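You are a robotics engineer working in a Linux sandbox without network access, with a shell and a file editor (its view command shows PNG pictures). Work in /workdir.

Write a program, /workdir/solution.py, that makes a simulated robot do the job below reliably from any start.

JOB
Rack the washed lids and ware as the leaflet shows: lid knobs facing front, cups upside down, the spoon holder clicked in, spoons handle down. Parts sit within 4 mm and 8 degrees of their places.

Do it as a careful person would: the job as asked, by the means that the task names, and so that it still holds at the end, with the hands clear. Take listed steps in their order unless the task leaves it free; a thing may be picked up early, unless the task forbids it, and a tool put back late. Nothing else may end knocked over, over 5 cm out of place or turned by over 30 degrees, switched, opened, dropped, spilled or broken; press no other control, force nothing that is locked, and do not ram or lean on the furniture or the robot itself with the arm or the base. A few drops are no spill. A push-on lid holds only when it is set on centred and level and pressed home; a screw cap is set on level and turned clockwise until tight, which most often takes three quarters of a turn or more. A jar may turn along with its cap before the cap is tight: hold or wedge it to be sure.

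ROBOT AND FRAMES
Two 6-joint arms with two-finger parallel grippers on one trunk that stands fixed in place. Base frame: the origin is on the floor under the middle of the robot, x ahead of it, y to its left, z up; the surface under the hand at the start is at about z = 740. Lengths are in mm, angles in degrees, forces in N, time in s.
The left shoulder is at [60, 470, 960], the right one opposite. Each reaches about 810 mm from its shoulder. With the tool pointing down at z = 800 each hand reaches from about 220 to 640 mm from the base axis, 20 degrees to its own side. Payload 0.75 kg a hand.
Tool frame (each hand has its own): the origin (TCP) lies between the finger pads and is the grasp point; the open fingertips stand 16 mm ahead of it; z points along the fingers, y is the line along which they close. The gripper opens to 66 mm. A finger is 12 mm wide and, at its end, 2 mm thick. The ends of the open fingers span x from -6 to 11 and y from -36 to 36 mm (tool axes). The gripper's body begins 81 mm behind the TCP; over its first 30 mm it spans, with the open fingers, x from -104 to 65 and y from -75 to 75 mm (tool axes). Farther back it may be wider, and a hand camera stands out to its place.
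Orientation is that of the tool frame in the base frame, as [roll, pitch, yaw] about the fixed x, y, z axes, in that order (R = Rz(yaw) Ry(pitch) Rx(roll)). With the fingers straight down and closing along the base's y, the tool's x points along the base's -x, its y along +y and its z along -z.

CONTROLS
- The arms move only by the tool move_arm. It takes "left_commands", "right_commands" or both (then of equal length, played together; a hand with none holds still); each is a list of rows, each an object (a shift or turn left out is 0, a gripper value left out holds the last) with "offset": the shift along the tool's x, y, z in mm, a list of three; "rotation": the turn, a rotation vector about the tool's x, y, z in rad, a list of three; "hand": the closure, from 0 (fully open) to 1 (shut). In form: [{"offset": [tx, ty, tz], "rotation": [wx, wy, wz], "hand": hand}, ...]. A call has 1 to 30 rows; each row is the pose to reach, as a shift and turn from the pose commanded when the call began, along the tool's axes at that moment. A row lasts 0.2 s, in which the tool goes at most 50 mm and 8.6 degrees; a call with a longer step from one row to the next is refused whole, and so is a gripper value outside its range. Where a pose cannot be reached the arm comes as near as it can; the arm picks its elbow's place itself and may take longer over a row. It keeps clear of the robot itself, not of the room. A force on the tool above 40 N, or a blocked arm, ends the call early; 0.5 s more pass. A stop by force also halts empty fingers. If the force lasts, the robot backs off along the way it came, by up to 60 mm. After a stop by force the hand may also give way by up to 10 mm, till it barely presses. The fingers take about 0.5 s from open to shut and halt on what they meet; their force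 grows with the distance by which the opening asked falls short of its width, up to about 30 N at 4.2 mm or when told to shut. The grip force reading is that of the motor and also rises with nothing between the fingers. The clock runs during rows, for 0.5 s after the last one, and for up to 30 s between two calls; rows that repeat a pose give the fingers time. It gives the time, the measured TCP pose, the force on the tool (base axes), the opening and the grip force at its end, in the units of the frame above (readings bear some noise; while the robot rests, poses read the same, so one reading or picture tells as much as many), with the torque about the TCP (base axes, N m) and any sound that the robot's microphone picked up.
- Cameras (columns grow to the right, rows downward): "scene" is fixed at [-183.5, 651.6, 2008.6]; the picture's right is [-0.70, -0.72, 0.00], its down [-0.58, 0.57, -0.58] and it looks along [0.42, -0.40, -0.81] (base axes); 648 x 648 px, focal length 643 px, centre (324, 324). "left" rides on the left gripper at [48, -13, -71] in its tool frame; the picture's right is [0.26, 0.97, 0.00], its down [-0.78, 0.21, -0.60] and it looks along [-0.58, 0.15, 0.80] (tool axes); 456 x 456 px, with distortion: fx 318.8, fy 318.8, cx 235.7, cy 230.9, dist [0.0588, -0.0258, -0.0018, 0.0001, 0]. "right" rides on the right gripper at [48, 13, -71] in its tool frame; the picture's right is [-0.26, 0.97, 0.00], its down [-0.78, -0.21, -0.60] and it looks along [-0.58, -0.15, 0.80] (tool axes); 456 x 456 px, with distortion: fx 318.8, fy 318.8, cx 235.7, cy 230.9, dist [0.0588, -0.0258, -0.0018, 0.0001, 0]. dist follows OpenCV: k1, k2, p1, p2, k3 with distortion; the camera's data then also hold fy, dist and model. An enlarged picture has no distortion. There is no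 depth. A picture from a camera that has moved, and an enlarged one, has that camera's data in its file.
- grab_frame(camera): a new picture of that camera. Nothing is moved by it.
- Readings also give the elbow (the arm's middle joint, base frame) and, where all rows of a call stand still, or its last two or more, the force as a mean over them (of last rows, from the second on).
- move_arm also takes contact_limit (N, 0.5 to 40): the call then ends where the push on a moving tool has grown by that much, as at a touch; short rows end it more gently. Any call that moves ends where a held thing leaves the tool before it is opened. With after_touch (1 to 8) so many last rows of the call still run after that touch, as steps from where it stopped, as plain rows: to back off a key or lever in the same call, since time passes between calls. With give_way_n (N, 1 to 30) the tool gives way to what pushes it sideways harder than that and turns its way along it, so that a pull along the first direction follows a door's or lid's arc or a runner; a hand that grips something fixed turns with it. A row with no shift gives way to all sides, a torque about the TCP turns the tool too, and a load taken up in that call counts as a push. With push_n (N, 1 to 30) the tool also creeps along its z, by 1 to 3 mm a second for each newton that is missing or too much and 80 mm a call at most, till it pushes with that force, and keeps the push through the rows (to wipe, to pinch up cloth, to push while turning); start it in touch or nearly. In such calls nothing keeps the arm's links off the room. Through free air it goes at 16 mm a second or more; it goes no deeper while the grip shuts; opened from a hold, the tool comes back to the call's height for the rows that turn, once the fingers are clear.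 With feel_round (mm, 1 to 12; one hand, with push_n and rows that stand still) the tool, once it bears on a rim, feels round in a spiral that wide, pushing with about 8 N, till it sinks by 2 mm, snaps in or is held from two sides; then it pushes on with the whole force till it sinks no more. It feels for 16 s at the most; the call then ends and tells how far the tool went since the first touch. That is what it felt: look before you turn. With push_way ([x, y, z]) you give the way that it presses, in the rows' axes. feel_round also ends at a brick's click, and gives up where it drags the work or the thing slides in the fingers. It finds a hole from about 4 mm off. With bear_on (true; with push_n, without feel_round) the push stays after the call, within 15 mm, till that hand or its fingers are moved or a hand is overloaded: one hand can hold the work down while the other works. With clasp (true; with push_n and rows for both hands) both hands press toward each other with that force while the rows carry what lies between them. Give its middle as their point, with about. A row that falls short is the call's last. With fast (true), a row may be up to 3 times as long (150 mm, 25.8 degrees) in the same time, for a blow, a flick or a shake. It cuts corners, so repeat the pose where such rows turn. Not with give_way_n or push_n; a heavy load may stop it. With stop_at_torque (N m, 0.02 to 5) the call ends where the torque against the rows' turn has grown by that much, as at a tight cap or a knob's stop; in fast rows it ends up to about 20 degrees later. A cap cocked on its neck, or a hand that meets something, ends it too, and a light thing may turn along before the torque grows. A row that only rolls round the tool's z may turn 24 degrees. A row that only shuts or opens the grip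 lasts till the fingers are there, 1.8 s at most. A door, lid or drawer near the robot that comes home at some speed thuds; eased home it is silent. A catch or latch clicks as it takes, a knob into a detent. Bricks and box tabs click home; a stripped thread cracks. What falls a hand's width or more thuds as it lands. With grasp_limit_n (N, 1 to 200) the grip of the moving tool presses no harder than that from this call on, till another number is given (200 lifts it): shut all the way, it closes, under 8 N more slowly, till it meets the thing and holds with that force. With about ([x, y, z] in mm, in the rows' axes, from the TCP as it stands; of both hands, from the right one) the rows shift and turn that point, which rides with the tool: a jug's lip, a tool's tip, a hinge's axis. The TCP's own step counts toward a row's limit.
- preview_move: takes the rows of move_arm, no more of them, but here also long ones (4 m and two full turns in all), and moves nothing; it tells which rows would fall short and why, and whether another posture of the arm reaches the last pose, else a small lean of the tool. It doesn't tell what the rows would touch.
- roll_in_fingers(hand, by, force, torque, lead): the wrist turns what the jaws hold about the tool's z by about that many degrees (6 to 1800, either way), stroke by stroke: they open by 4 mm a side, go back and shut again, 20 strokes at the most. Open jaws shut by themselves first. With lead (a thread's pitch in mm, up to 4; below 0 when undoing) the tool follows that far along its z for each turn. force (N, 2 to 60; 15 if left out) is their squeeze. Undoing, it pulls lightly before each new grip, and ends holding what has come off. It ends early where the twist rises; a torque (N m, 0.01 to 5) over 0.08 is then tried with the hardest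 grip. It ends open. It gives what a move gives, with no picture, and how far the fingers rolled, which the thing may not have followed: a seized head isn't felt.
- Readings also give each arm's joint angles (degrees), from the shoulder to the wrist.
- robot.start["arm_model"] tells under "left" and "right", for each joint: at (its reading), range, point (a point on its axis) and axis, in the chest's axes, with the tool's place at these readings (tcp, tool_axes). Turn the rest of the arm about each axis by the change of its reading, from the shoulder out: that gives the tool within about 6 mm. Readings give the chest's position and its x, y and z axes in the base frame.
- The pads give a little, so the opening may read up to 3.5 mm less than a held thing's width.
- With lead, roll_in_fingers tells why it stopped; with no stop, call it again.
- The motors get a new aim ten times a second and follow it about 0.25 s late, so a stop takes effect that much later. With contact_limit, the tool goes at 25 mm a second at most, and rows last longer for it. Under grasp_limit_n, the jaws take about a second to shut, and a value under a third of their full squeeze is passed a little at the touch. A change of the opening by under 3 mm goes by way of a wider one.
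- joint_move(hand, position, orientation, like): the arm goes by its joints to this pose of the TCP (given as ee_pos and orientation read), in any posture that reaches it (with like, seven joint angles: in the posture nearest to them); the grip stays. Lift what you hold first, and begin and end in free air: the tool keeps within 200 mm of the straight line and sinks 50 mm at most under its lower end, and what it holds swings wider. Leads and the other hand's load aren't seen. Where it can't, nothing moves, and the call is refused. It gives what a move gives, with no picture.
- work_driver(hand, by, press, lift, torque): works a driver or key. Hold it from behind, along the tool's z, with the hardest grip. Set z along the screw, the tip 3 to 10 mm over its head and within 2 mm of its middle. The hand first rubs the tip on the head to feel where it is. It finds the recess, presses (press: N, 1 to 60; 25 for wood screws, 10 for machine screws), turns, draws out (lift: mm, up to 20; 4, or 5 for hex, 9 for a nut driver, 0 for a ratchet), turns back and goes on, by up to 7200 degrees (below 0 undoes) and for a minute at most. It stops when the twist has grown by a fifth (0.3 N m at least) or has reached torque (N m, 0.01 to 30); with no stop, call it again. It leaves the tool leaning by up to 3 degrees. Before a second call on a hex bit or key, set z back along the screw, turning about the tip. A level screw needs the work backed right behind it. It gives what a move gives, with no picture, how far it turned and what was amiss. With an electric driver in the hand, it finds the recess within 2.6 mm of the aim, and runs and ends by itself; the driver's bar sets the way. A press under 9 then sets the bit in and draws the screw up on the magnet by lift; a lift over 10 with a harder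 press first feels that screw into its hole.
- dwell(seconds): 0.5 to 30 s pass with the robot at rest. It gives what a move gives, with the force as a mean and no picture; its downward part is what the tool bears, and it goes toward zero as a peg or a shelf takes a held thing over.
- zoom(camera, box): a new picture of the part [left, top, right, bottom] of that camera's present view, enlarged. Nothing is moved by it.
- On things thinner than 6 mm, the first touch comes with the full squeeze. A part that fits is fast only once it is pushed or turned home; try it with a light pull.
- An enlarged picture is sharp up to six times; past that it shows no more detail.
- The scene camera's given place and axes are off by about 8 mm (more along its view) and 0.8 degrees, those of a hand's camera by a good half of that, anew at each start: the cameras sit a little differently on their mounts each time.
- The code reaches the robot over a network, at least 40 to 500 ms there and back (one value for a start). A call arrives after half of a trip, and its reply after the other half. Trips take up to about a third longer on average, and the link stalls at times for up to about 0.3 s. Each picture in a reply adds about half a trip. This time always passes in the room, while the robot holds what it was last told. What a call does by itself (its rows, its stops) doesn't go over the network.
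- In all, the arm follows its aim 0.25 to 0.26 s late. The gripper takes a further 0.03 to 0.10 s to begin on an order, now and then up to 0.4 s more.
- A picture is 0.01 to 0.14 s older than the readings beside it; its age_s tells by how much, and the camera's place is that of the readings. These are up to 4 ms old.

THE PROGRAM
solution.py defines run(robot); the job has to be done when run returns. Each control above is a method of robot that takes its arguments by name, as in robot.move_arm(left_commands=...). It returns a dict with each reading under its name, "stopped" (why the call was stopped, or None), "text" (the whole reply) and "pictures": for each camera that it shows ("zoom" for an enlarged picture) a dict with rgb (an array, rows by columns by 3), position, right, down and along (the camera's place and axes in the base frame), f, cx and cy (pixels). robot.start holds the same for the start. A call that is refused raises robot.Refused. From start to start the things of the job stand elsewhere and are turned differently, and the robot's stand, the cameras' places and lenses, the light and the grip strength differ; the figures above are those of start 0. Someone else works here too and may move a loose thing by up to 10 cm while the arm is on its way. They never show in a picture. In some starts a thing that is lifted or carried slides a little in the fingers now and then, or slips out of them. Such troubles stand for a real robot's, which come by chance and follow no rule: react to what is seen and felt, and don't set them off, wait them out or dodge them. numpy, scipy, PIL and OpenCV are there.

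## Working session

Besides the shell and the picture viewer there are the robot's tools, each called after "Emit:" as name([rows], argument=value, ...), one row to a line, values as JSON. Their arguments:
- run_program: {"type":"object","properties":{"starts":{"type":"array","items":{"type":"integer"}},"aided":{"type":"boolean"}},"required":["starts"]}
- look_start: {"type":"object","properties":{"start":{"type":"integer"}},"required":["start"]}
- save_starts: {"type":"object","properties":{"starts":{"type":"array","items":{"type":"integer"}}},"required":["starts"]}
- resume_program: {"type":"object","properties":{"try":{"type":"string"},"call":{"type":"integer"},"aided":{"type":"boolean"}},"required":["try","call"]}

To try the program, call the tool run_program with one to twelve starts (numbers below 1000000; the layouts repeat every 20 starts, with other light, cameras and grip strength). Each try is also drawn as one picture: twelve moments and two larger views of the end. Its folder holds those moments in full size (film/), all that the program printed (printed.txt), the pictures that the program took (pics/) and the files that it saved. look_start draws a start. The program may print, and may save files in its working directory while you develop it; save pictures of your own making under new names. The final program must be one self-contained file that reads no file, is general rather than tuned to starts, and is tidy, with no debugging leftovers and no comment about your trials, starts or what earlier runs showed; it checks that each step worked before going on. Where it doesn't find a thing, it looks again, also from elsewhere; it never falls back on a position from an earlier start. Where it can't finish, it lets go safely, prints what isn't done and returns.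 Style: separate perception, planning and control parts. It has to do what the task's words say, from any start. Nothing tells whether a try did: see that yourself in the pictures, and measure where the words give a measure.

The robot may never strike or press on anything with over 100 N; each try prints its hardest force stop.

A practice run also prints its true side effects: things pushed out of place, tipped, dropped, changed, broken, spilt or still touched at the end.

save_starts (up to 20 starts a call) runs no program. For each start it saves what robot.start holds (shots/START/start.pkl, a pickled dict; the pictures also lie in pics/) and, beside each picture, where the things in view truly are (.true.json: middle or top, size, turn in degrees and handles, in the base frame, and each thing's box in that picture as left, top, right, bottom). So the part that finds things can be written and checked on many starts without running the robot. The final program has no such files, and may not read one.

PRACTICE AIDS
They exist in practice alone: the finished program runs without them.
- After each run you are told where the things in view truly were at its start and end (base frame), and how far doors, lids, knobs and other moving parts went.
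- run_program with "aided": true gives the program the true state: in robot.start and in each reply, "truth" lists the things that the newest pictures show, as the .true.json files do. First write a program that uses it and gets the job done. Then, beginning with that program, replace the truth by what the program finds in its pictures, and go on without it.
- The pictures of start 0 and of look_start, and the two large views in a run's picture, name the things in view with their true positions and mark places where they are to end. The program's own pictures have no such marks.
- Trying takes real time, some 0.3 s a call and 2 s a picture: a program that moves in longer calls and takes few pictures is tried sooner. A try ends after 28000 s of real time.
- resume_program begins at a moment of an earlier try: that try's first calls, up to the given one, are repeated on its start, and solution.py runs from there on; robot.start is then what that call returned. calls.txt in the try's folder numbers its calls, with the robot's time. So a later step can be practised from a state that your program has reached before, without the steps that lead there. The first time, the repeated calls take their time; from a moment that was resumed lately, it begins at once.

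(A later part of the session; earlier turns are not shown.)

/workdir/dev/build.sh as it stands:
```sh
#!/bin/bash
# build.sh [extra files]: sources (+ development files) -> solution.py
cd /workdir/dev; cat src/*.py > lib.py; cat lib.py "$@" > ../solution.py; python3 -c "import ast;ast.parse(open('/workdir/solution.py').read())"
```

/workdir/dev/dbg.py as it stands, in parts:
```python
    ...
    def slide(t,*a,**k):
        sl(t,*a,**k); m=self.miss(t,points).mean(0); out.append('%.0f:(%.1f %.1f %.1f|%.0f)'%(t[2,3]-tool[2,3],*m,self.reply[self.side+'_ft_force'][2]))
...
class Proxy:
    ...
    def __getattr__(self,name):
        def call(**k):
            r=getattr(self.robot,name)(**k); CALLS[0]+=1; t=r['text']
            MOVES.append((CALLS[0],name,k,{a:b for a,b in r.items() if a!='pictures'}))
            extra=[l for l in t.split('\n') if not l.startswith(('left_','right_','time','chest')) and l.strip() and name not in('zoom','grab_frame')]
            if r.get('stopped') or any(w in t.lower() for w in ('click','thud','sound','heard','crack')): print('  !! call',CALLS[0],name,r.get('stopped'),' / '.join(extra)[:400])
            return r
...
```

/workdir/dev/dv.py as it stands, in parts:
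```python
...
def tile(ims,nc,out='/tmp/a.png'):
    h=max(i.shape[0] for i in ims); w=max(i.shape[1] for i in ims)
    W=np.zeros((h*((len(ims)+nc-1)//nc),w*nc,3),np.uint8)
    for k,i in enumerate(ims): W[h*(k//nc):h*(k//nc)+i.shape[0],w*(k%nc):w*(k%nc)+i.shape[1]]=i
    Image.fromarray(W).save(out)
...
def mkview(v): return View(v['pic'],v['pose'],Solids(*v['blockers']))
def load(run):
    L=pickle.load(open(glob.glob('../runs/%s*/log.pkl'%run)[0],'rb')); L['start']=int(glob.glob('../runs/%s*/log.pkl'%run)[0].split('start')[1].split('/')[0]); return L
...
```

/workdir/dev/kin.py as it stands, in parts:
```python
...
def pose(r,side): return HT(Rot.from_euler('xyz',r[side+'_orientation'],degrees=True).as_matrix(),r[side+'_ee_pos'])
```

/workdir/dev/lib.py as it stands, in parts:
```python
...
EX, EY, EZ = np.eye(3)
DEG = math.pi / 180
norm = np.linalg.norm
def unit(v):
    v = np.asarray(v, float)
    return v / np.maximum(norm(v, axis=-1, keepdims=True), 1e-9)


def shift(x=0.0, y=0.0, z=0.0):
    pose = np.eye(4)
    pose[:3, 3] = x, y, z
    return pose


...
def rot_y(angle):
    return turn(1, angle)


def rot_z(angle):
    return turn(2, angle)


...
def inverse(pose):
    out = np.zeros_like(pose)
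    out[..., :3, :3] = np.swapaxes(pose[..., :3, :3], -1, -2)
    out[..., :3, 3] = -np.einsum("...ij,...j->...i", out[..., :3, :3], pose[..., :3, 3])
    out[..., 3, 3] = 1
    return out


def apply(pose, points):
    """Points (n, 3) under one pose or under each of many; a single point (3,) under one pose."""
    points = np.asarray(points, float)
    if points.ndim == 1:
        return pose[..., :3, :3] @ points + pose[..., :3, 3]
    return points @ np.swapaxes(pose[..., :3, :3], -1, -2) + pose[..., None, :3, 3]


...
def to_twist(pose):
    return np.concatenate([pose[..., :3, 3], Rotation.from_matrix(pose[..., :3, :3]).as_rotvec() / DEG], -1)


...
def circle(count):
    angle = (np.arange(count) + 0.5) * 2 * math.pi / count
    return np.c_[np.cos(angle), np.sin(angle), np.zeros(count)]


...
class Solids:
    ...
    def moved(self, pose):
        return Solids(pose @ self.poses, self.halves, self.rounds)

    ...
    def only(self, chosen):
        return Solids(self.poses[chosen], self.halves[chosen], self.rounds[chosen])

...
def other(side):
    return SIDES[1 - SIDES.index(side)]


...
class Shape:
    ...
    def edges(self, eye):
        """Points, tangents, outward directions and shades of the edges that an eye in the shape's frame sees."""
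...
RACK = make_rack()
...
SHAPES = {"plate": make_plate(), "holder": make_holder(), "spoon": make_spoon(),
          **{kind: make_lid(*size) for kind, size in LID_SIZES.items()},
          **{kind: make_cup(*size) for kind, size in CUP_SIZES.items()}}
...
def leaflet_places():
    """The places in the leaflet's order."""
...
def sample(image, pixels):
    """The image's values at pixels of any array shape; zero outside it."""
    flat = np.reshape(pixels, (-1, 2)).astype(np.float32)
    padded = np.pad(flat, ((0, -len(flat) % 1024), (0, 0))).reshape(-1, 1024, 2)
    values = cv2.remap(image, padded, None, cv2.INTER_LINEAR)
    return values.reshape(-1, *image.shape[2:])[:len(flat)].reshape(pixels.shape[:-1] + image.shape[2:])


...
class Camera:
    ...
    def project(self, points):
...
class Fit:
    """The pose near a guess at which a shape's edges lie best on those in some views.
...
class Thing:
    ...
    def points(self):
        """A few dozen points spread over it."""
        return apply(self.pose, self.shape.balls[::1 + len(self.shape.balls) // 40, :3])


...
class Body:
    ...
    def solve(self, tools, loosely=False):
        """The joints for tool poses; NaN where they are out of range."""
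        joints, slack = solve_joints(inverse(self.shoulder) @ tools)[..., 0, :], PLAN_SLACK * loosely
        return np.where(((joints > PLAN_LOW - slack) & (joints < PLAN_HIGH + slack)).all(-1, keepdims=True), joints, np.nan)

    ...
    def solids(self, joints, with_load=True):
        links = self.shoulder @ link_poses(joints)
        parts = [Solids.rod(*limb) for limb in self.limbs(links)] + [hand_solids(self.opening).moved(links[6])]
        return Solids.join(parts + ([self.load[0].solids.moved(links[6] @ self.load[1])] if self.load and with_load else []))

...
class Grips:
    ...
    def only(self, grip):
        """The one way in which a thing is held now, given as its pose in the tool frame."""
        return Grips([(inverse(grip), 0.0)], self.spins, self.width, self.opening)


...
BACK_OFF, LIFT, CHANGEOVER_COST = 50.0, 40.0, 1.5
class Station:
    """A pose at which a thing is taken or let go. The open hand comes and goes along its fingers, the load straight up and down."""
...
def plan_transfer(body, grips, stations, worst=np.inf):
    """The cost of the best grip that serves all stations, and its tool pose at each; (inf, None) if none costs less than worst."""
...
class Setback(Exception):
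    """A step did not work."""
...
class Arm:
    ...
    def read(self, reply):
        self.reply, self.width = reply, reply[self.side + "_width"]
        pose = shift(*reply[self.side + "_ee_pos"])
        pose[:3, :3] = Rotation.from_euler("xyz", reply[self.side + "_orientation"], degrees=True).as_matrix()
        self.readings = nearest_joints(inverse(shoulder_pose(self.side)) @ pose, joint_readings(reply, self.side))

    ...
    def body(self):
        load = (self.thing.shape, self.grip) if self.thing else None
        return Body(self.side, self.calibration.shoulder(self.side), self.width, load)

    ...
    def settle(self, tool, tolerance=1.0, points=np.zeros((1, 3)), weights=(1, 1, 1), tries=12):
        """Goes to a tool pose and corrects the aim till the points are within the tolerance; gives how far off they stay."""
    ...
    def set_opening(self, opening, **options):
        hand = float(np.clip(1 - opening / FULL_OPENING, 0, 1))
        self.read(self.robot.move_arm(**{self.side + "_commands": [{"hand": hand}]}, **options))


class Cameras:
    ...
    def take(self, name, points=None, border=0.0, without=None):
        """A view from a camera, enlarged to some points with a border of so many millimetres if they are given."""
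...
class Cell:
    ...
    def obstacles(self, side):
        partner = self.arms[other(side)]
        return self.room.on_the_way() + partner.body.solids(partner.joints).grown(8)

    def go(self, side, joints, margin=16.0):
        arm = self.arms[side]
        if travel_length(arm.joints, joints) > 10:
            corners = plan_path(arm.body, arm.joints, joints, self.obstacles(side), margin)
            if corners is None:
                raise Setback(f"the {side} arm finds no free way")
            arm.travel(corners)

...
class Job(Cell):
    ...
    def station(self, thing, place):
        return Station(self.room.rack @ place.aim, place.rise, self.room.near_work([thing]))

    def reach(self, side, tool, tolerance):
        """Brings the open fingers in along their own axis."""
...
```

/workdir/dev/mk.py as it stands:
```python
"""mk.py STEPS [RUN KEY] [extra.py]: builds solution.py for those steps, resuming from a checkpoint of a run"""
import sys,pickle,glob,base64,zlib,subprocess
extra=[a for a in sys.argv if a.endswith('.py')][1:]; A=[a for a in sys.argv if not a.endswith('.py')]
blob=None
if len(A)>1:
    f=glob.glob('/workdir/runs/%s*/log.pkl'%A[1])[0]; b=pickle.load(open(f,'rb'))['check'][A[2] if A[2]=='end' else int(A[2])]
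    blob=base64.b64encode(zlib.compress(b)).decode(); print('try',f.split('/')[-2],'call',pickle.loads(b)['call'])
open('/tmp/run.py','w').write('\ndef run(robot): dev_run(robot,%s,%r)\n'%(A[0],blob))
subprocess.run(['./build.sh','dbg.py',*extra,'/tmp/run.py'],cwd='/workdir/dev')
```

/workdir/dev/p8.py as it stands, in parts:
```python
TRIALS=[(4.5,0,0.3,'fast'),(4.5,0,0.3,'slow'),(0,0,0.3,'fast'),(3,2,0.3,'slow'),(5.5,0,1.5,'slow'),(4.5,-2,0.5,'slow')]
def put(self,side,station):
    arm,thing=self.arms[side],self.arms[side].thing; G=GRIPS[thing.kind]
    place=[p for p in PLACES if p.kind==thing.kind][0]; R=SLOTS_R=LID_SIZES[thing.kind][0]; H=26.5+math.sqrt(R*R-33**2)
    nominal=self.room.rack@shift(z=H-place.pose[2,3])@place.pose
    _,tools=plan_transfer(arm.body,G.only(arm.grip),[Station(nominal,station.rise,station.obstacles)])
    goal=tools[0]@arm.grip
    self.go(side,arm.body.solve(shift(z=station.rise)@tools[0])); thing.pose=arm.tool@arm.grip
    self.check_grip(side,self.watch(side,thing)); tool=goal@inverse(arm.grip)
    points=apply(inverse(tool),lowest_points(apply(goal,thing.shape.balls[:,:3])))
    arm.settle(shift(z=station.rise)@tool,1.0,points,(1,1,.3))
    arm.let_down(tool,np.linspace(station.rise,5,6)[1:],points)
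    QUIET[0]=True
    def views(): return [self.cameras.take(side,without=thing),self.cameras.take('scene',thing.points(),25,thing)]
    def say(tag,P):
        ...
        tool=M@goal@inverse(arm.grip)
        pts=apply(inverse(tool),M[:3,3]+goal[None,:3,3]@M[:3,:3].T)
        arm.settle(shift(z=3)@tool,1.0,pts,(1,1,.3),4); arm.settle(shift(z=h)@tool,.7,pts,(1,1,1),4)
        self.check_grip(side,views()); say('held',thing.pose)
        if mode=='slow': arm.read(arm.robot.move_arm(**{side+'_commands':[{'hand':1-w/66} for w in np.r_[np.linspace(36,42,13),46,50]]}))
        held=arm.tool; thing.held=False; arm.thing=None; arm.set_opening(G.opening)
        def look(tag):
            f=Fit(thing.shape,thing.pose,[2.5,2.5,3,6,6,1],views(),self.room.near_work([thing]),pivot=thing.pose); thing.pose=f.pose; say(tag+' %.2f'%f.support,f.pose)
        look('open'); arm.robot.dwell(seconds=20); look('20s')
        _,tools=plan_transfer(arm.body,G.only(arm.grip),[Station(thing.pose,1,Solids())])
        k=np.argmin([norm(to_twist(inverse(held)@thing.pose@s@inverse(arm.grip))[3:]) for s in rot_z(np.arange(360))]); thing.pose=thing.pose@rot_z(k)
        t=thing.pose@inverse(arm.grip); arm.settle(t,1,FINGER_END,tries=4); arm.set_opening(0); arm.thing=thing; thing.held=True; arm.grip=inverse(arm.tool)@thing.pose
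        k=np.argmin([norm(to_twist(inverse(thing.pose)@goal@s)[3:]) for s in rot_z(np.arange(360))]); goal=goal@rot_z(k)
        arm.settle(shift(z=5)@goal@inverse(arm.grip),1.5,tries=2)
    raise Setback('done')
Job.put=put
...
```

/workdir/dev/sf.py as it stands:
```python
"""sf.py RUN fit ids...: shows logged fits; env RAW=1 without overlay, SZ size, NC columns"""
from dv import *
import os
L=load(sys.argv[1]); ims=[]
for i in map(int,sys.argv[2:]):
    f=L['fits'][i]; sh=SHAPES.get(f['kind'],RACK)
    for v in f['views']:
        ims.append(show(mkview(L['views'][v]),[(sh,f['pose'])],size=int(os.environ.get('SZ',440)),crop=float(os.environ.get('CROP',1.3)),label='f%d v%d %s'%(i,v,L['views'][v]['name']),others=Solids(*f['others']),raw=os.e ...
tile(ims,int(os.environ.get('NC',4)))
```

Emit:
resume_program(try="019_start3", call=208)

```text
start 3: the program ran to its end; ended at 582 s after 71 calls; force stops 0; side effects: none; picture: runs/021_start3/film.png
truly, at the start (base frame, mm): draining rack middle [520.0, -50.0, 786.0], turned -90.0 degrees; side plate middle [636.0, -369.0, 752.0], turned -90.0 degrees; large pot lid middle [638.0, 267.0, 771.0], turned -90.0 degrees; medium pot lid middle [450.0, 257.0, 770.0], turned -90.0 degrees; small pot lid middle [440.0, 425.0, 769.0], turned -90.0 degrees; tea tumbler middle [685.0, 405.0, 786.0], turned -90.0 degrees; tea tumbler middle [573.0, 531.0, 782.0], turned 102.0 degrees; tea tumbler middle [545.0, 395.0, 786.0], turned -90.0 degrees; chutney bowl middle [423.0, -568.0, 761.0], turned -176.0 degrees; chutney bowl middle [672.0, -652.0, 757.0], turned -111.0 degrees; dessert spoon middle [400.0, -356.0, 754.0], turned -90.0 degrees; dessert spoon middle [443.0, -356.0, 754.0],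 turned -90.0 degrees; dessert spoon middle [486.0, -356.0, 754.0], turned -90.0 degrees; dessert spoon middle [529.0, -356.0, 754.0], turned -90.0 degrees; spoon holder middle [640.0, -535.0, 777.0], turned 0.0 degrees; red tray middle [550.0, 335.0, 745.0], turned -90.0 degrees
truly, at the end (base frame, mm): draining rack middle [520.0, -50.0, 786.0], turned -90.0 degrees; side plate middle [637.0, 39.0, 846.0], turned 89.0 degrees; large pot lid middle [530.0, 43.0, 836.0], turned 86.0 degrees; medium pot lid middle [476.0, 38.0, 827.0], turned -90.0 degrees; small pot lid middle [411.0, 38.0, 812.0], turned -91.0 degrees; tea tumbler middle [685.0, 405.0, 786.0], turned -90.0 degrees; tea tumbler middle [573.0, 531.0, 782.0], turned 102.0 degrees; tea tumbler middle [545.0, 395.0, 786.0], turned -90.0 degrees; chutney bowl middle [423.0, -568.0, 761.0], turned -176.0 degrees; chutney bowl middle [672.0, -652.0, 757.0], turned -111.0 degrees; dessert spoon middle [400.0, -356.0, 754.0], turned -90.0 degrees; dessert spoon middle [443.0, -356.0, 754.0], turned -90.0 degrees; dessert spoon middle [486.0, -356.0, 754.0], turned -90.0 degrees; dessert spoon middle [529.0, -356.0, 754.0], turned -90.0 degrees; spoon holder middle [640.0, -535.0, 777.0], turned 0.0 degrees; red tray middle [550.0, 335.0, 745.0], turned -90.0 degrees
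STEP 3 small lid call 208
  fit#0 small lid [0, 1] sup 0.74 [72 74] seen 2.0 tw [-0.3  0.   0.2  0.4  0.2 -0. ]
  fit#1 small lid [0, 1] sup 0.77 [84 68] seen 2.0 tw [-0.1  0.   0.   0.1  0.2 -0. ]
  fit#2 small lid [0, 1, 2] sup 0.77 [67 72 93] seen 2.9 tw [-0.3  0.3 -0.   0.  -0.2 -0. ]
  fit#3 small lid [0, 1, 2] sup 0.77 [65 73 93] seen 2.9 tw [-0.   0.1 -0.   0.1  0.1 -0. ]
  shut: width 39.8 force 31.5 az -174 el 66 [-4. 39. 88. -4. 77. -9.]
  fit#4 small lid [3, 4] sup 0.93 [95 90] seen 1.4 tw [-0.3 -0.2 -1.5  0.  -0.4  0.1]
  fit#5 small lid [5, 6, 7] sup 0.83 [92 77 79] seen 2.1 tw [-0.3  0.2  0.6  0.4 -0.   0.1]
  down 37:(-0.0 0.6 -1.5|5) 29:(1.2 -1.4 1.4|4) 21:(0.2 -0.5 0.9|4) 13:(-0.7 0.4 0.1|5) 5:(-0.1 -0.9 -0.1|5)
TRIAL 4.5 0 0.3 fast
   held: centre fwd 4.6 side 0.9 up 1.3 lean 2.6 yaw -0.4 base fwd 2.2 post fwd 3.9
   open 0.84: centre fwd 8.0 side -0.4 up -1.5 lean 14.7 yaw -0.2 base fwd -5.4 post fwd 4.1
   20s 0.83: centre fwd 7.9 side -0.5 up -1.3 lean 14.9 yaw -0.1 base fwd -5.8 post fwd 3.9
  shut: width 39.8 force 31.1 az -3 el 11 [ -72.   51.   93.  101.   69. -153.]
TRIAL 4.5 0 0.3 slow
   held: centre fwd 6.1 side 0.2 up -0.9 lean -0.4 yaw -0.6 base fwd 6.5 post fwd 6.2
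   open 0.90: centre fwd 7.9 side -0.5 up -1.5 lean 14.8 yaw -0.3 base fwd -5.6 post fwd 4.0
   20s 0.87: centre fwd 7.7 side -0.6 up -1.4 lean 15.1 yaw -0.1 base fwd -6.1 post fwd 3.7
~~^^^^^^^^^^^^^^^^^^^^^^^^^^^^^^^^^^^^^^^^^^^
  File "solution.py", line 1716, in <lambda>
    old=getattr(cls,name); setattr(cls,name,lambda *a,**k:f(old,*a,**k))
                                                          ~^^^^^^^^^^^^
  File "solution.py", line 1783, in _
    j0=self.joints.copy(); old(self,path); SERVO.append(dict(call=CALLS[0],side=self.side,j0=j0,goal=path[-1],j1=self.joints.copy(),aim=self.aim+self.calibration.offsets(self.side),push=self.push.copy(),trim=self.trim.copy(),n=len(path),held=self.thing.kind if self.thing else None))
                           ~~~^^^^^^^^^^^
  File "solution.py", line 1337, in follow
    self.play(np.array(aims))
    ~~~~~~~~~^^^^^^^^^^^^^^^^
  File "solution.py", line 1324, in play
    raise Setback(f"the {self.side} arm was stopped: {self.reply['stopped'] or 'out of reach'}")
<run_path>.Setback: the left arm was stopped: out of reach

cpu 9
```

```bash
cd /workdir/dev; ls ../runs/021_start3/film ../runs/019_start3/film; python3 - <<'E'
from dv import *
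for run in ('019','020','021'):
    L=load(run); P=[p for p in leaflet_places() if p.kind=='large lid'][0]
    for i,v in enumerate(L['views']):
        if v['name']!='scene' or (run=='019' and i<24): continue
        V=mkview(v); g=L['rack']@shift(-6)@P.pose@rot_y(-5)
        f=Fit(SHAPES['large lid'],g,[3,4,5,4,8,.01],[V],RACK.solids.moved(L['rack']))
        if f.seen>.25:
            Q=inverse(L['rack'])@f.pose; print(run,i,'seen %.2f sup %.2f'%(f.seen,f.support),Q[:3,3]-P.pose[:3,3],Q[:3,2]/DEG)
E
```

```text
../runs/019_start3/film:
00_248s.png
01_271s.png
02_286s.png
03_304s.png
04_321s.png
05_341s.png
06_360s.png
07_380s.png
08_400s.png
09_423s.png
10_446s.png
11_468s.png

../runs/021_start3/film:
00_458s.png
01_458s.png
02_490s.png
03_490s.png
04_490s.png
05_535s.png
06_535s.png
07_578s.png
08_578s.png
09_578s.png
10_582s.png
11_582s.png
019 24 seen 0.97 sup 0.83 [-3.77  0.51  0.55] [-56.78  -4.01  -6.53]
019 32 seen 0.98 sup 0.53 [-0.39  1.33  0.41] [-56.74  -5.29  -5.97]
019 37 seen 0.87 sup 0.66 [-1.65 -0.26  1.68] [-56.92  -4.06  -5.15]
020 6 seen 0.52 sup 0.47 [3.48 2.27 1.66] [-49.71  -4.   -28.21]
020 11 seen 0.35 sup 0.78 [2.05 1.46 1.47] [-50.73  -5.49 -26.07]
021 6 seen 0.42 sup 0.53 [-0.49  2.33  0.45] [-51.57 -14.64 -20.21]
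021 9 seen 0.61 sup 0.57 [-10.66  -2.66  -0.46] [-51.91   5.8  -23.56]
021 11 seen 0.27 sup 0.82 [ 2.82 -0.37  2.59] [-50.87  -8.06 -25.1 ]
021 13 seen 0.33 sup 0.71 [2.09 1.22 1.6 ] [-50.81  -4.95 -26.01]
021 15 seen 0.31 sup 0.18 [-2.61 -0.1   0.89] [-51.24  -1.37 -25.61]
021 17 seen 0.37 sup 0.27 [-6.04 -0.19  0.03] [-57.08  -1.21  -4.77]
021 19 seen 0.38 sup 0.22 [-6.47 -0.2  -0.04] [-57.06  -1.24  -5.03]
021 21 seen 0.30 sup 0.85 [2.96 1.09 1.91] [-51.02  -7.6  -24.94]
021 23 seen 0.33 sup 0.66 [-8.32  2.37 -2.03] [-51.08  -3.59 -25.72]
```

```bash
cd /workdir/dev; python3 - <<'E'
import pickle
L=pickle.load(open('/workdir/runs/021_start3/log.pkl','rb'))
for m in L['moves'][-6:]: 
    r=m[3]; print(m[0],m[1],len(m[2].get('left_commands',[])),r.get('left_ee_pos'),r.get('left_ft_force'),r.get('left_joint angles'))
print(L['moves'][-1][3]['text'][-400:])
E
RAW=1 SZ=460 NC=4 CROP=1.5 python3 sf.py 021 7 8 11 12
```

```text
274 zoom 0 None None None
275 dwell 0 [397.8, 42.3, 842.8] [0.9, -3.2, -4.5] [69.5, 41.4, 0.0, 98.2, -94.8, 56.9, 145.5]
276 grab_frame 0 None None None
277 zoom 0 None None None
278 move_arm 6 [393.4, 40.2, 833.8] [-1.5, 8.7, 11.3] [71.7, 50.0, 0.0, 96.7, -106.7, 71.7, 156.2]
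279 move_arm 2 [393.4, 38.9, 833.9] [-1.6, 5.8, 7.9] [71.7, 50.1, 0.0, 96.6, -107.1, 71.6, 156.5]
0.0, 0.1, 0.4]
right_moment: [-0.01, 0.0, 0.02]
right_width: 15.8
right_gripper_force: 0.0
right_joint angles: [33.6, 32.3, 0.0, 75.8, 35.8, 68.2, -76.4]
right_elbow: [235.1, -352.8, 1182.0]
left joints allow a turn about the tool's z of: [330.0, -10.0]
the left forearm leant on something, up to 9 N
chest position: [-0.1, -0.1, 960.0]
chest axes: [[1.0, 0.0, 0.0], [0.0, 1.0, 0.0], [0.0, 0.0, 1.0]]
```

View /tmp/a.png

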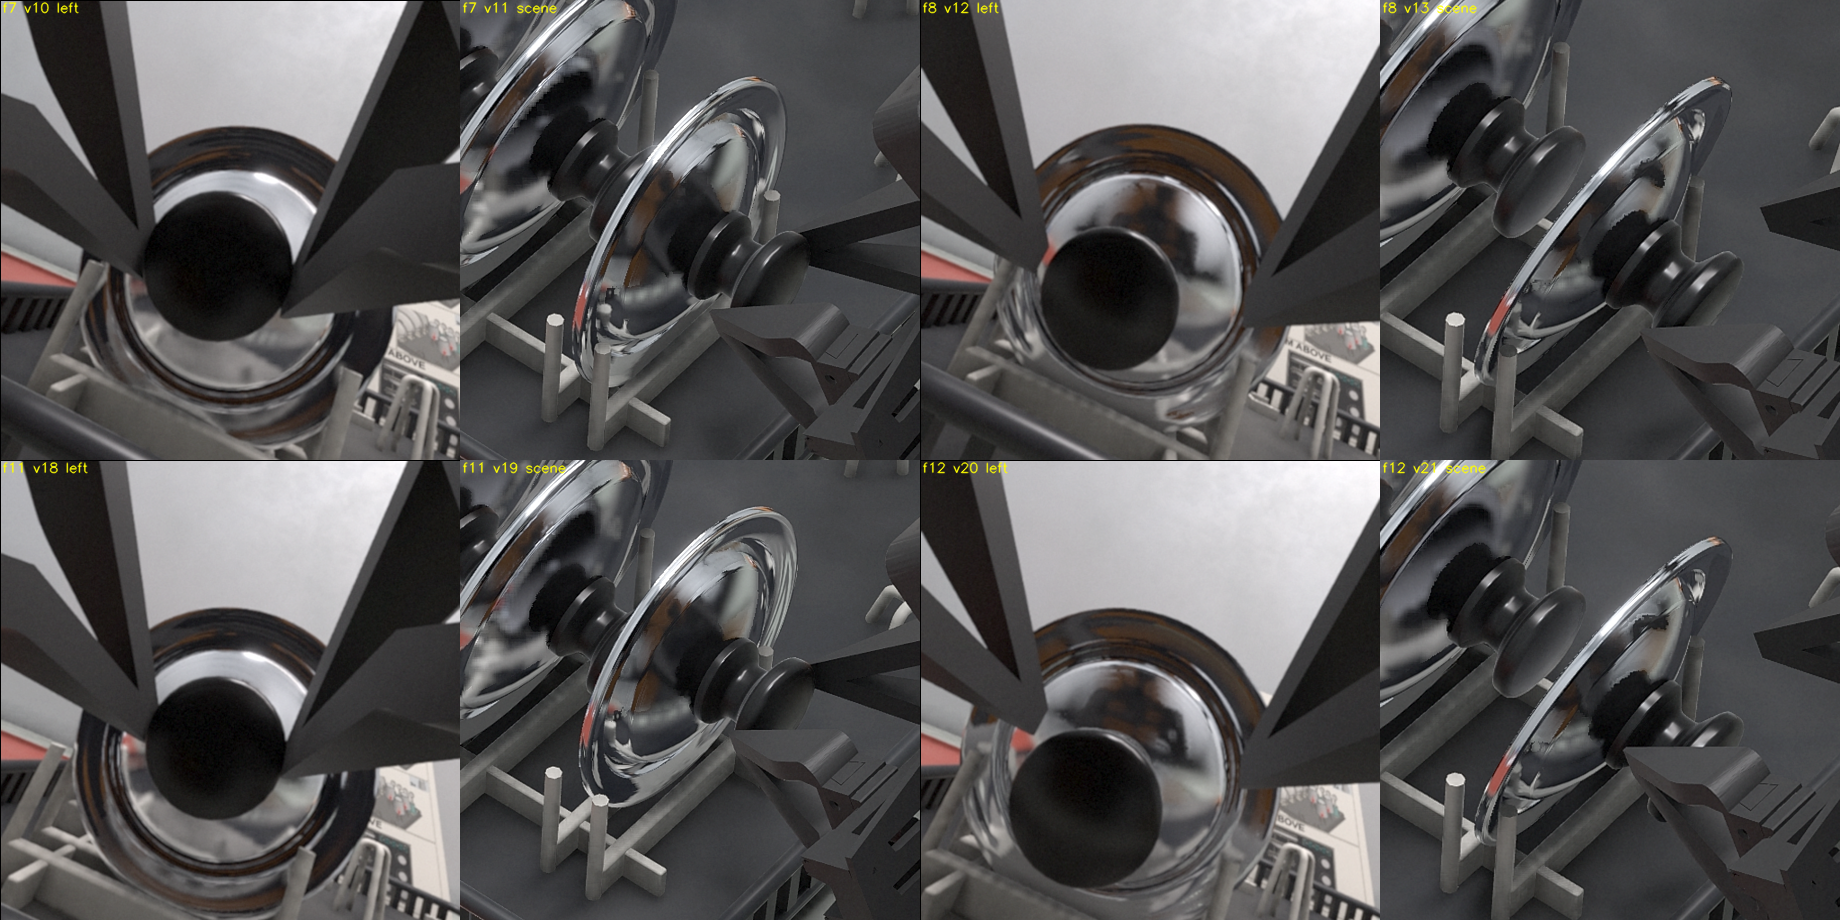

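```bash
cd /workdir/dev; python3 - <<'E'
s=open('p8.py').read()
s=s.replace("TRIALS=[(4.5,0,0.3,'fast'),(4.5,0,0.3,'slow'),(0,0,0.3,'fast'),(3,2,0.3,'slow'),(5.5,0,1.5,'slow'),(4.5,-2,0.5,'slow')]","TRIALS=[(3.3,0,0.3,'slow'),(3.5,0,0.0,'fast'),(3.5,-1,0.3,'slow'),(4.2,-1.5,-0.5,'fast'),(3.5,0,-0.5,'slow'),(0,0,0.3,'fast')]")
s=s.replace("self.cameras.take('scene',thing.points(),25,thing)]","self.cameras.take('scene',thing.points(),25,thing),self.cameras.take(other(side),thing.points(),25,thing)]")
a=s.index("        look('open')"); b=s.index("    raise Setback('done')")
s=s[:a]+"""        arm.slide(held@shift(z=-BACK_OFF)); look('open')
        _,tools=plan_transfer(arm.body,G,[Station(thing.pose,3,station.obstacles.only(slice(0,1))),Station(nominal,8,station.obstacles)])
        self.go(side,arm.body.solve(tools[0]@shift(z=-BACK_OFF))); self.reach(side,tools[0],1.0); arm.set_opening(0)
        arm.thing=thing; thing.held=True; arm.grip=inverse(tools[0])@thing.pose
        k=np.argmin([norm(to_twist(inverse(thing.pose)@goal@s)[3:]) for s in rot_z(np.arange(360))]); goal=goal@rot_z(k)
        arm.settle(shift(z=5)@goal@inverse(arm.grip),1.5,tries=2)
"""+s[b:]
s=s.replace("H=26.5+math.sqrt(R*R-33**2)","H=26.5+math.sqrt(R*R-33**2)")
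open('p8.py','w').write(s)
s=open('dbg.py').read()
s=s.replace("('click','thud','sound','heard','crack')","('click','thud','sound','heard','crack','leant','reach')").replace("if not l.startswith(('left_','right_','time','chest'))","if not l.startswith(('left_','right_','time','chest','left joints','right joints'))")
open('dbg.py','w').write(s)
E
python3 mk.py "[3]" 019 3 p8.py
```

```text
try 019_start3 call 208
```

Emit:
resume_program(try="019_start3", call=208)

```text
start 3: the program ran to its end; ended at 645 s after 183 calls; force stops 0; side effects: rack lid small is still touched; picture: runs/022_start3/film.png
truly, at the start (base frame, mm): draining rack middle [520.0, -50.0, 786.0], turned -90.0 degrees; side plate middle [636.0, -369.0, 752.0], turned -90.0 degrees; large pot lid middle [638.0, 267.0, 771.0], turned -90.0 degrees; medium pot lid middle [450.0, 257.0, 770.0], turned -90.0 degrees; small pot lid middle [440.0, 425.0, 769.0], turned -90.0 degrees; tea tumbler middle [685.0, 405.0, 786.0], turned -90.0 degrees; tea tumbler middle [573.0, 531.0, 782.0], turned 102.0 degrees; tea tumbler middle [545.0, 395.0, 786.0], turned -90.0 degrees; chutney bowl middle [423.0, -568.0, 761.0], turned -176.0 degrees; chutney bowl middle [672.0, -652.0, 757.0], turned -111.0 degrees; dessert spoon middle [400.0, -356.0, 754.0], turned -90.0 degrees; dessert spoon middle [443.0, -356.0, 754.0], turned -90.0 degrees; dessert spoon middle [486.0, -356.0, 754.0], turned -90.0 degrees; dessert spoon middle [529.0, -356.0, 754.0], turned -90.0 degrees; spoon holder middle [640.0, -535.0, 777.0], turned 0.0 degrees; red tray middle [550.0, 335.0, 745.0], turned -90.0 degrees
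truly, at the end (base frame, mm): draining rack middle [520.0, -50.0, 786.0], turned -90.0 degrees; side plate middle [637.0, 39.0, 846.0], turned 89.0 degrees; large pot lid middle [530.0, 43.0, 836.0], turned 86.0 degrees; medium pot lid middle [476.0, 38.0, 827.0], turned -90.0 degrees; small pot lid middle [418.0, 38.0, 824.0], turned -90.0 degrees; tea tumbler middle [685.0, 405.0, 786.0], turned -90.0 degrees; tea tumbler middle [573.0, 531.0, 782.0], turned 102.0 degrees; tea tumbler middle [545.0, 395.0, 786.0], turned -90.0 degrees; chutney bowl middle [423.0, -568.0, 761.0], turned -176.0 degrees; chutney bowl middle [672.0, -652.0, 757.0], turned -111.0 degrees; dessert spoon middle [400.0, -356.0, 754.0], turned -90.0 degrees; dessert spoon middle [443.0, -356.0, 754.0], turned -90.0 degrees; dessert spoon middle [486.0, -356.0, 754.0], turned -90.0 degrees; dessert spoon middle [529.0, -356.0, 754.0], turned -90.0 degrees; spoon holder middle [640.0, -535.0, 777.0], turned 0.0 degrees; red tray middle [550.0, 335.0, 745.0], turned -90.0 degrees
 lean 2.4 yaw -0.0 base fwd 2.9 post fwd 4.4
   open 0.70: centre fwd 7.7 side -0.7 up -2.2 lean 14.8 yaw -0.0 base fwd -5.9 post fwd 3.7
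  shut: width 40.1 force 31.6 az 1 el 33 [ -68.   44.   91.   77.   53. -124.]
TRIAL 3.5 0 0.0 fast
   held: centre fwd 4.0 side 0.7 up 0.2 lean 0.7 yaw -0.3 base fwd 3.4 post fwd 3.8
   open 0.77: centre fwd 7.5 side -0.9 up -2.3 lean 14.9 yaw 0.1 base fwd -6.1 post fwd 3.6
  shut: width 40.1 force 31.2 az 1 el 33 [ -68.   44.   90.   78.   54. -124.]
TRIAL 3.5 -1 0.3 slow
   held: centre fwd 3.5 side 1.3 up 0.8 lean -0.0 yaw -0.2 base fwd 3.5 post fwd 3.5
   open 0.77: centre fwd 7.6 side -0.7 up -2.4 lean 14.9 yaw -0.0 base fwd -6.0 post fwd 3.6
  shut: width 40.1 force 31.1 az 1 el 33 [ -68.   44.   91.   78.   53. -125.]
TRIAL 4.2 -1.5 -0.5 fast
   held: centre fwd 4.0 side 0.1 up -0.0 lean 0.1 yaw 0.3 base fwd 3.9 post fwd 4.0
   open 0.78: centre fwd 7.8 side -0.8 up -2.2 lean 15.0 yaw 0.2 base fwd -5.9 post fwd 3.8
  shut: width 39.8 force 31.3 az -0 el 33 [ -68.   44.   91.   79.   53. -126.]
TRIAL 3.5 0 -0.5 slow
   held: centre fwd 5.5 side 1.4 up 2.4 lean 1.9 yaw 0.1 base fwd 3.8 post fwd 5.0
   open 0.76: centre fwd 7.8 side -0.8 up -2.3 lean 15.0 yaw 0.1 base fwd -5.9 post fwd 3.8
  shut: width 40.1 force 31.3 az 0 el 33 [ -68.   44.   91.   78.   53. -125.]
TRIAL 0 0 0.3 fast
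   held: centre fwd 4.9 side 0.0 up 1.0 lean -0.5 yaw -0.7 base fwd 5.4 post fwd 5.1
   open 0.73: centre fwd 7.7 side -0.7 up -2.7 lean 15.0 yaw 0.1 base fwd -6.0 post fwd 3.7
  shut: width 40.1 force 30.7 az 1 el 33 [ -68.   44.   91.   78.   53. -125.]
Traceback (most recent call last):
  File "solution.py", line 1776, in dev_run
    CHECK[i]=snapshot(job); print('STEP',i,PLACES[i].kind,'call',CALLS[0]); job.fill(PLACES[i])
                                                                            ~~~~~~~~^^^^^^^^^^^
  File "solution.py", line 1716, in <lambda>
    old=getattr(cls,name); setattr(cls,name,lambda *a,**k:f(old,*a,**k))
                                                          ~^^^^^^^^^^^^
  File "solution.py", line 1786, in _
    old(self,place); t=[t for t in self.room.things if t.place is place]
    ~~~^^^^^^^^^^^^
  File "solution.py", line 1704, in fill
    self.bring(thing, place)
    ~~~~~~~~~~^^^^^^^^^^^^^^
  File "solution.py", line 1690, in bring
    self.put(leg.side, leg.end)
    ~~~~~~~~^^^^^^^^^^^^^^^^^^^
  File "solution.py", line 1828, in put
    raise Setback('done')
<run_path>.Setback: done

cpu 17
```

```bash
cd /workdir/dev
python3 - <<'E'
from dv import *
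L=load('012')
ims=[cv2.resize(L['views'][i]['pic']['rgb'][::-1,::-1],(900,900),interpolation=cv2.INTER_CUBIC) for i in (0,1)]
ims=[np.clip((im.astype(float)/np.percentile(im,99))**.8*255,0,255).astype(np.uint8) for im in ims]
tile(ims,2)
E
```

```text
(no output)
```

View /tmp/a.png

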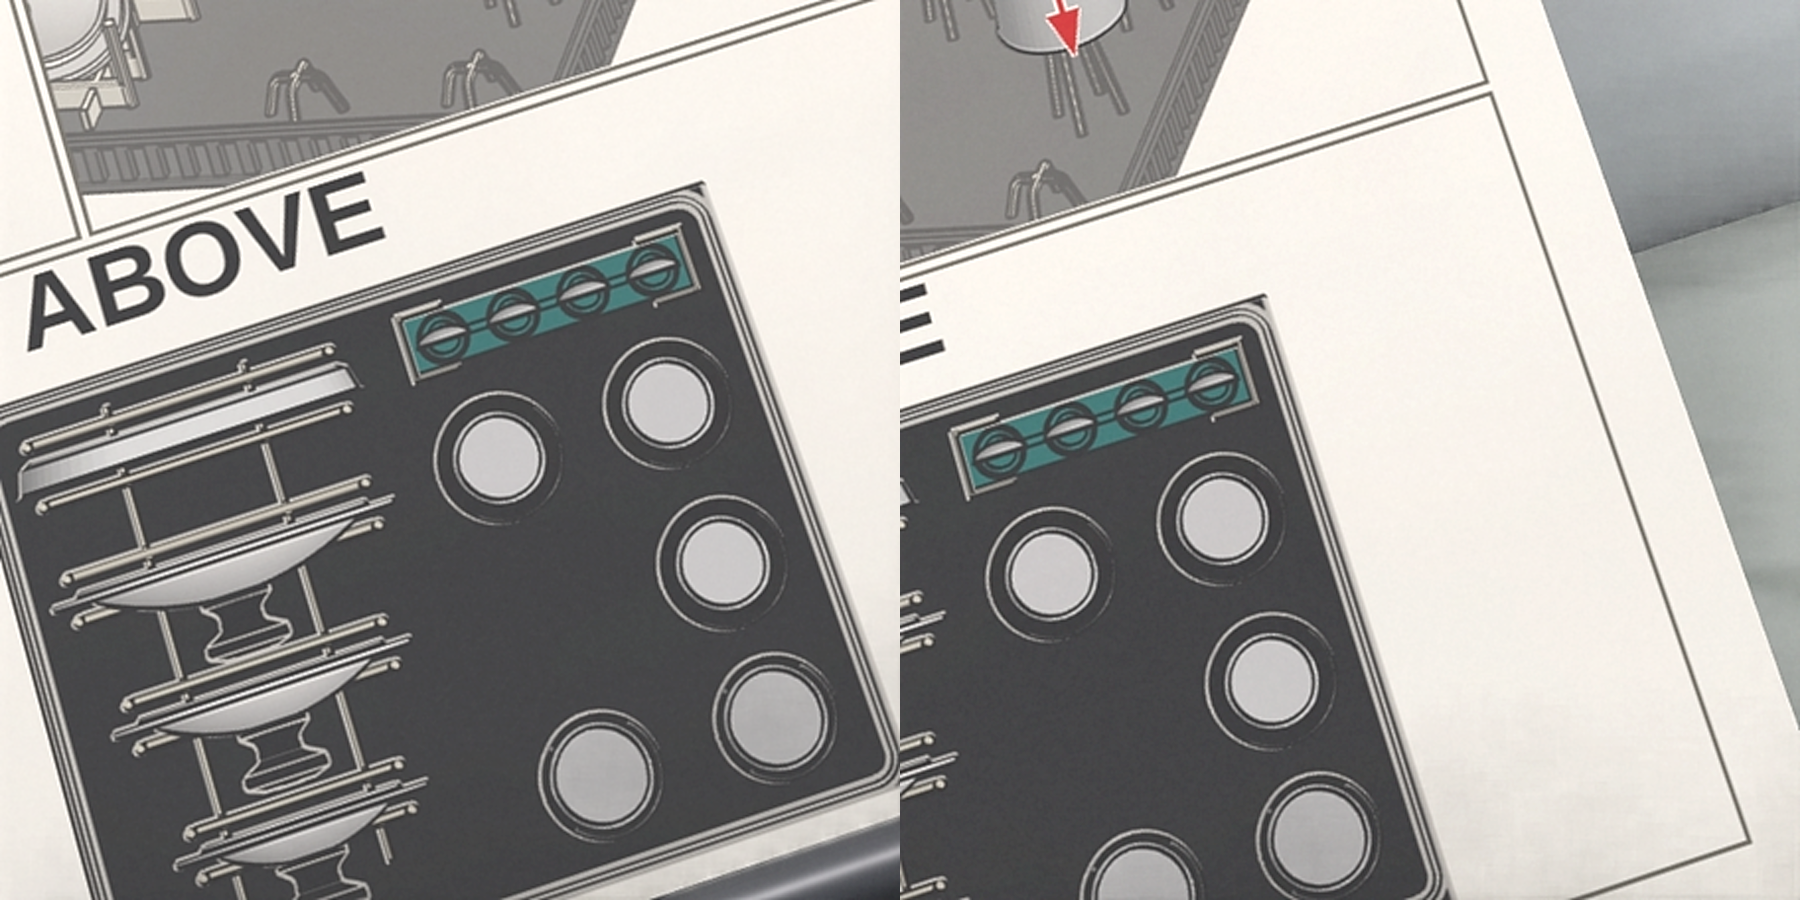

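```bash
cd /workdir/dev; python3 - <<'E'
from dv import *
L=load('022')
for i,f in enumerate(L['fits']):
    if i>4:
        pv=f['pivot'] if f['pivot'] is not None else f['guess']
        print(i,f['views'],'%.2f'%f['support'],to_twist(inverse(pv)@f['pose']@inverse(f['guess'])@pv),(inverse(L['rack'])@f['pose'])[:3,3])
E
SZ=450 NC=3 CROP=1.3 python3 sf.py 022 19 21 22
```

```text
5 [5, 6, 7] 0.74 [-0.29  0.72 -0.56 -2.97  0.19 -1.69] [-78.46  88.6  122.13]
6 [8, 9, 10] 0.77 [ 0.05  0.12  0.5  -0.14 -0.17 -0.13] [-77.29  86.07  84.19]
7 [11, 12, 13] 0.75 [ 0.18  0.4  -0.79  0.42 -2.34  0.02] [-81.84  87.9   80.02]
8 [14, 15, 16] 0.70 [ -2.23  -1.62   2.84   0.11 -12.41   0.  ] [-84.59  86.29  77.67]
9 [17, 18, 19] 0.84 [-0.42  0.31  0.62  0.31  0.52  0.25] [-77.62  86.1   83.24]
10 [20, 21, 22] 0.79 [ 0.08  0.4   0.34 -0.2  -0.65 -0.33] [-80.83  87.75  79.21]
11 [23, 24, 25] 0.77 [ -1.61  -1.69   3.66  -0.31 -14.21   0.  ] [-84.46  86.05  77.55]
12 [26, 27, 28] 0.87 [-1.45  0.03 -0.41 -0.36  0.9  -0.4 ] [-77.44  85.59  84.46]
13 [29, 30, 31] 0.79 [ 0.41  0.89  0.62  0.19 -0.91 -0.45] [-80.29  88.29  79.83]
14 [32, 33, 34] 0.77 [ -2.37  -1.98   4.22  -0.19 -14.94   0.  ] [-84.51  86.3   77.47]
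15 [35, 36, 37] 0.82 [-1.43  0.37 -0.25  0.11 -0.2   0.03] [-77.27  86.17  84.95]
16 [38, 39, 40] 0.78 [ 0.51  0.65  0.56  0.4  -1.44 -0.12] [-80.82  87.09  78.97]
17 [41, 42, 43] 0.78 [ -1.33  -0.87   3.94   0.03 -14.89   0.  ] [-84.76  86.23  77.65]
18 [44, 45, 46] 0.79 [-1.63  0.18  1.72 -0.57 -1.74 -0.72] [-75.34  87.61  84.82]
19 [47, 48, 49] 0.87 [ 0.87  0.32 -2.48  0.27 -1.98  0.28] [-82.35  88.45  81.54]
20 [50, 51, 52] 0.76 [ -3.84  -2.28   2.53  -0.03 -13.12   0.  ] [-84.75  86.17  77.62]
21 [53, 54, 55] 0.77 [-2.55  0.34  2.14 -1.1  -1.89 -1.35] [-76.02  86.84  85.86]
22 [56, 57, 58] 0.78 [ 2.93  0.18 -3.26 -0.37  0.71 -0.49] [-81.73  87.07  79.96]
23 [59, 60, 61] 0.73 [ -2.78  -0.75   2.91  -0.77 -15.54   0.  ] [-84.65  86.29  77.21]
```

View /tmp/a.png

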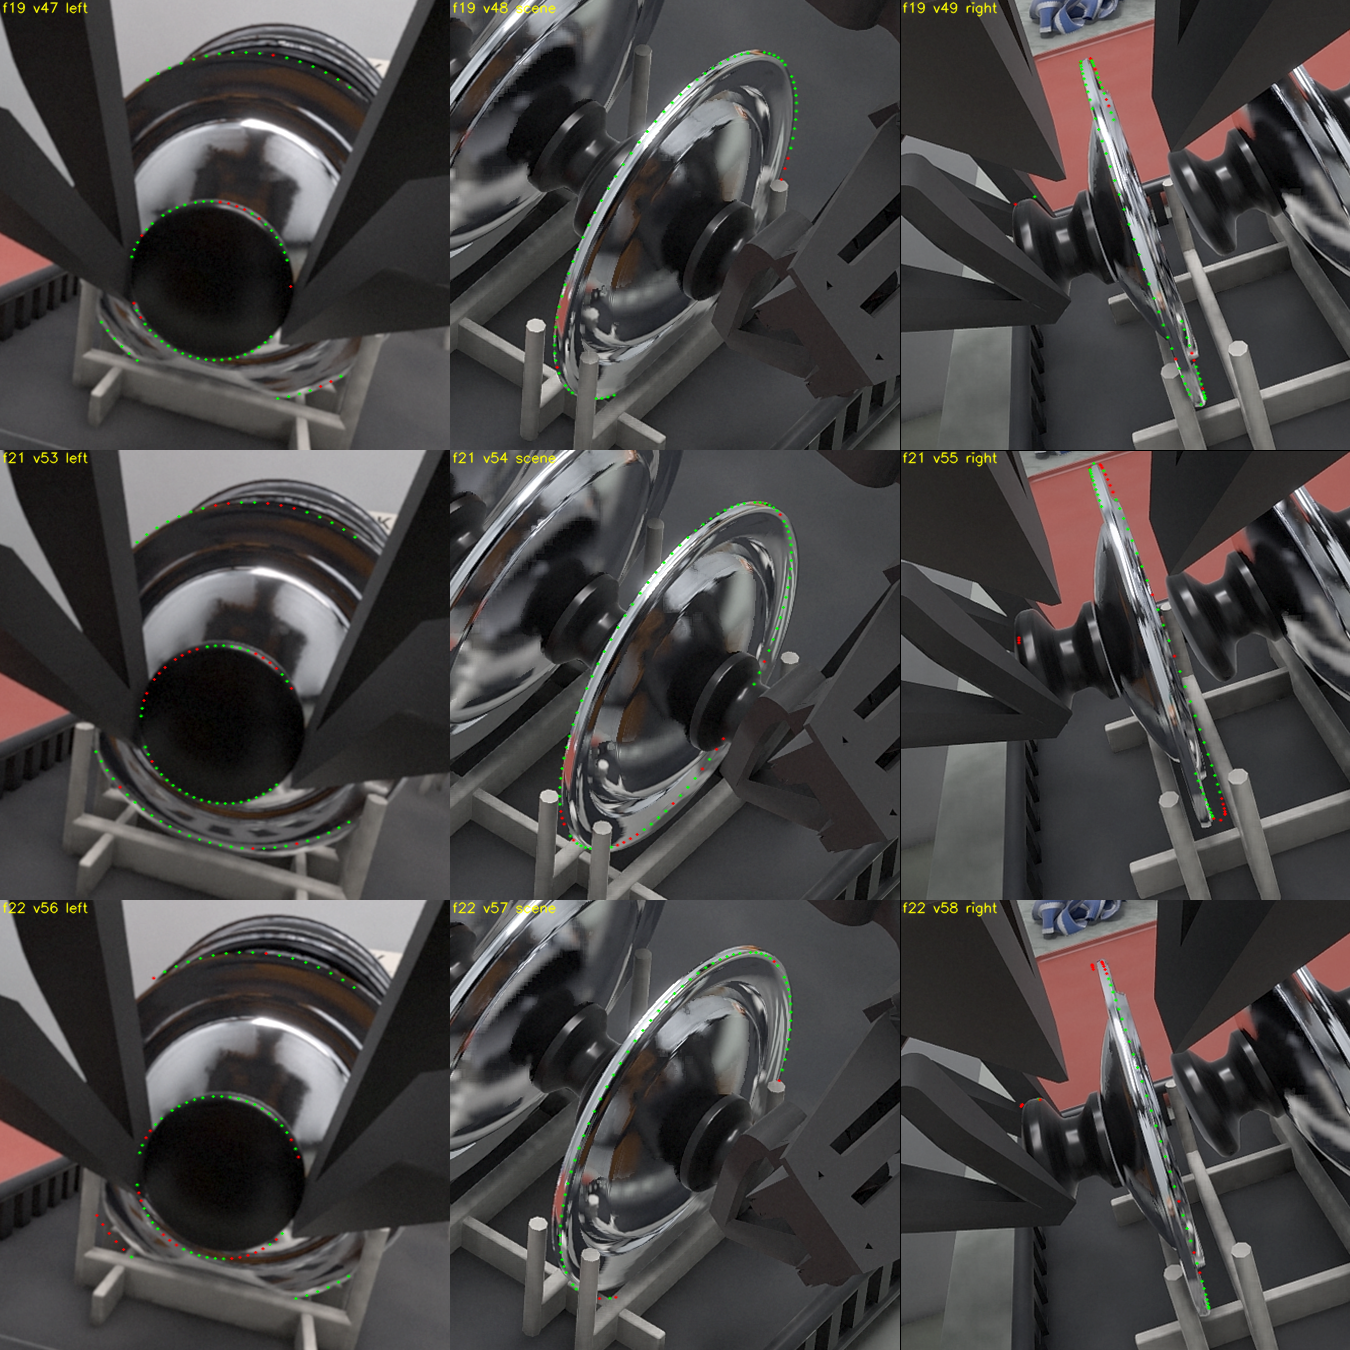

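```bash
cd /workdir/dev; cat > side.py <<'E'
"""side.py RUN fit:view ...: a view unwarped onto the thing's meridian plane"""
from dv import *
import os
L=load(sys.argv[1]); ims=[]; X0,X1,Z0,Z1,S=eval(os.environ.get('BOX','-66,66,-6,56,7'))
for a in sys.argv[2:]:
    fi,vi=map(int,a.split(':')); f=L['fits'][fi]; V=mkview(L['views'][vi]); P=f['pose']; e=apply(inverse(P),V.eye); u=unit(np.cross(EZ,e))
    r,z=np.meshgrid(np.arange(X0,X1,1/S),np.arange(Z1,Z0,-1/S)); im=sample(V.rgb,V.project(apply(P,r[...,None]*u+z[...,None]*EZ)))
    im=(255*(im/255)**.6).astype(np.uint8)
    for x in range(int(X0/5)*5,X1,5):
        for y in range(int(Z0/5)*5,Z1,5): cv2.circle(im,(int((x-X0)*S),int((Z1-y)*S)),1+(x%20==0 and y%20==0),(255,255,0),-1)
    sh=SHAPES[f['kind']]; pts=sh.edges(e)[0]; w=pts-e; n=np.cross(u,EZ); q=e+w*(-(e@n)/(w@n))[:,None]
    for x,y in zip(q@u,q[:,2]): cv2.circle(im,(int((x-X0)*S),int((Z1-y)*S)),1,(0,255,0),-1)
    cv2.putText(im,a+' eye z %.0f d %.0f'%(e[2],norm(e)),(2,12),0,.5,(255,255,0)); ims.append(im)
tile(ims,int(os.environ.get('NC',2)))
E
python3 side.py 022 9:19 12:28 15:37 19:49
```

```text
(no output)
```

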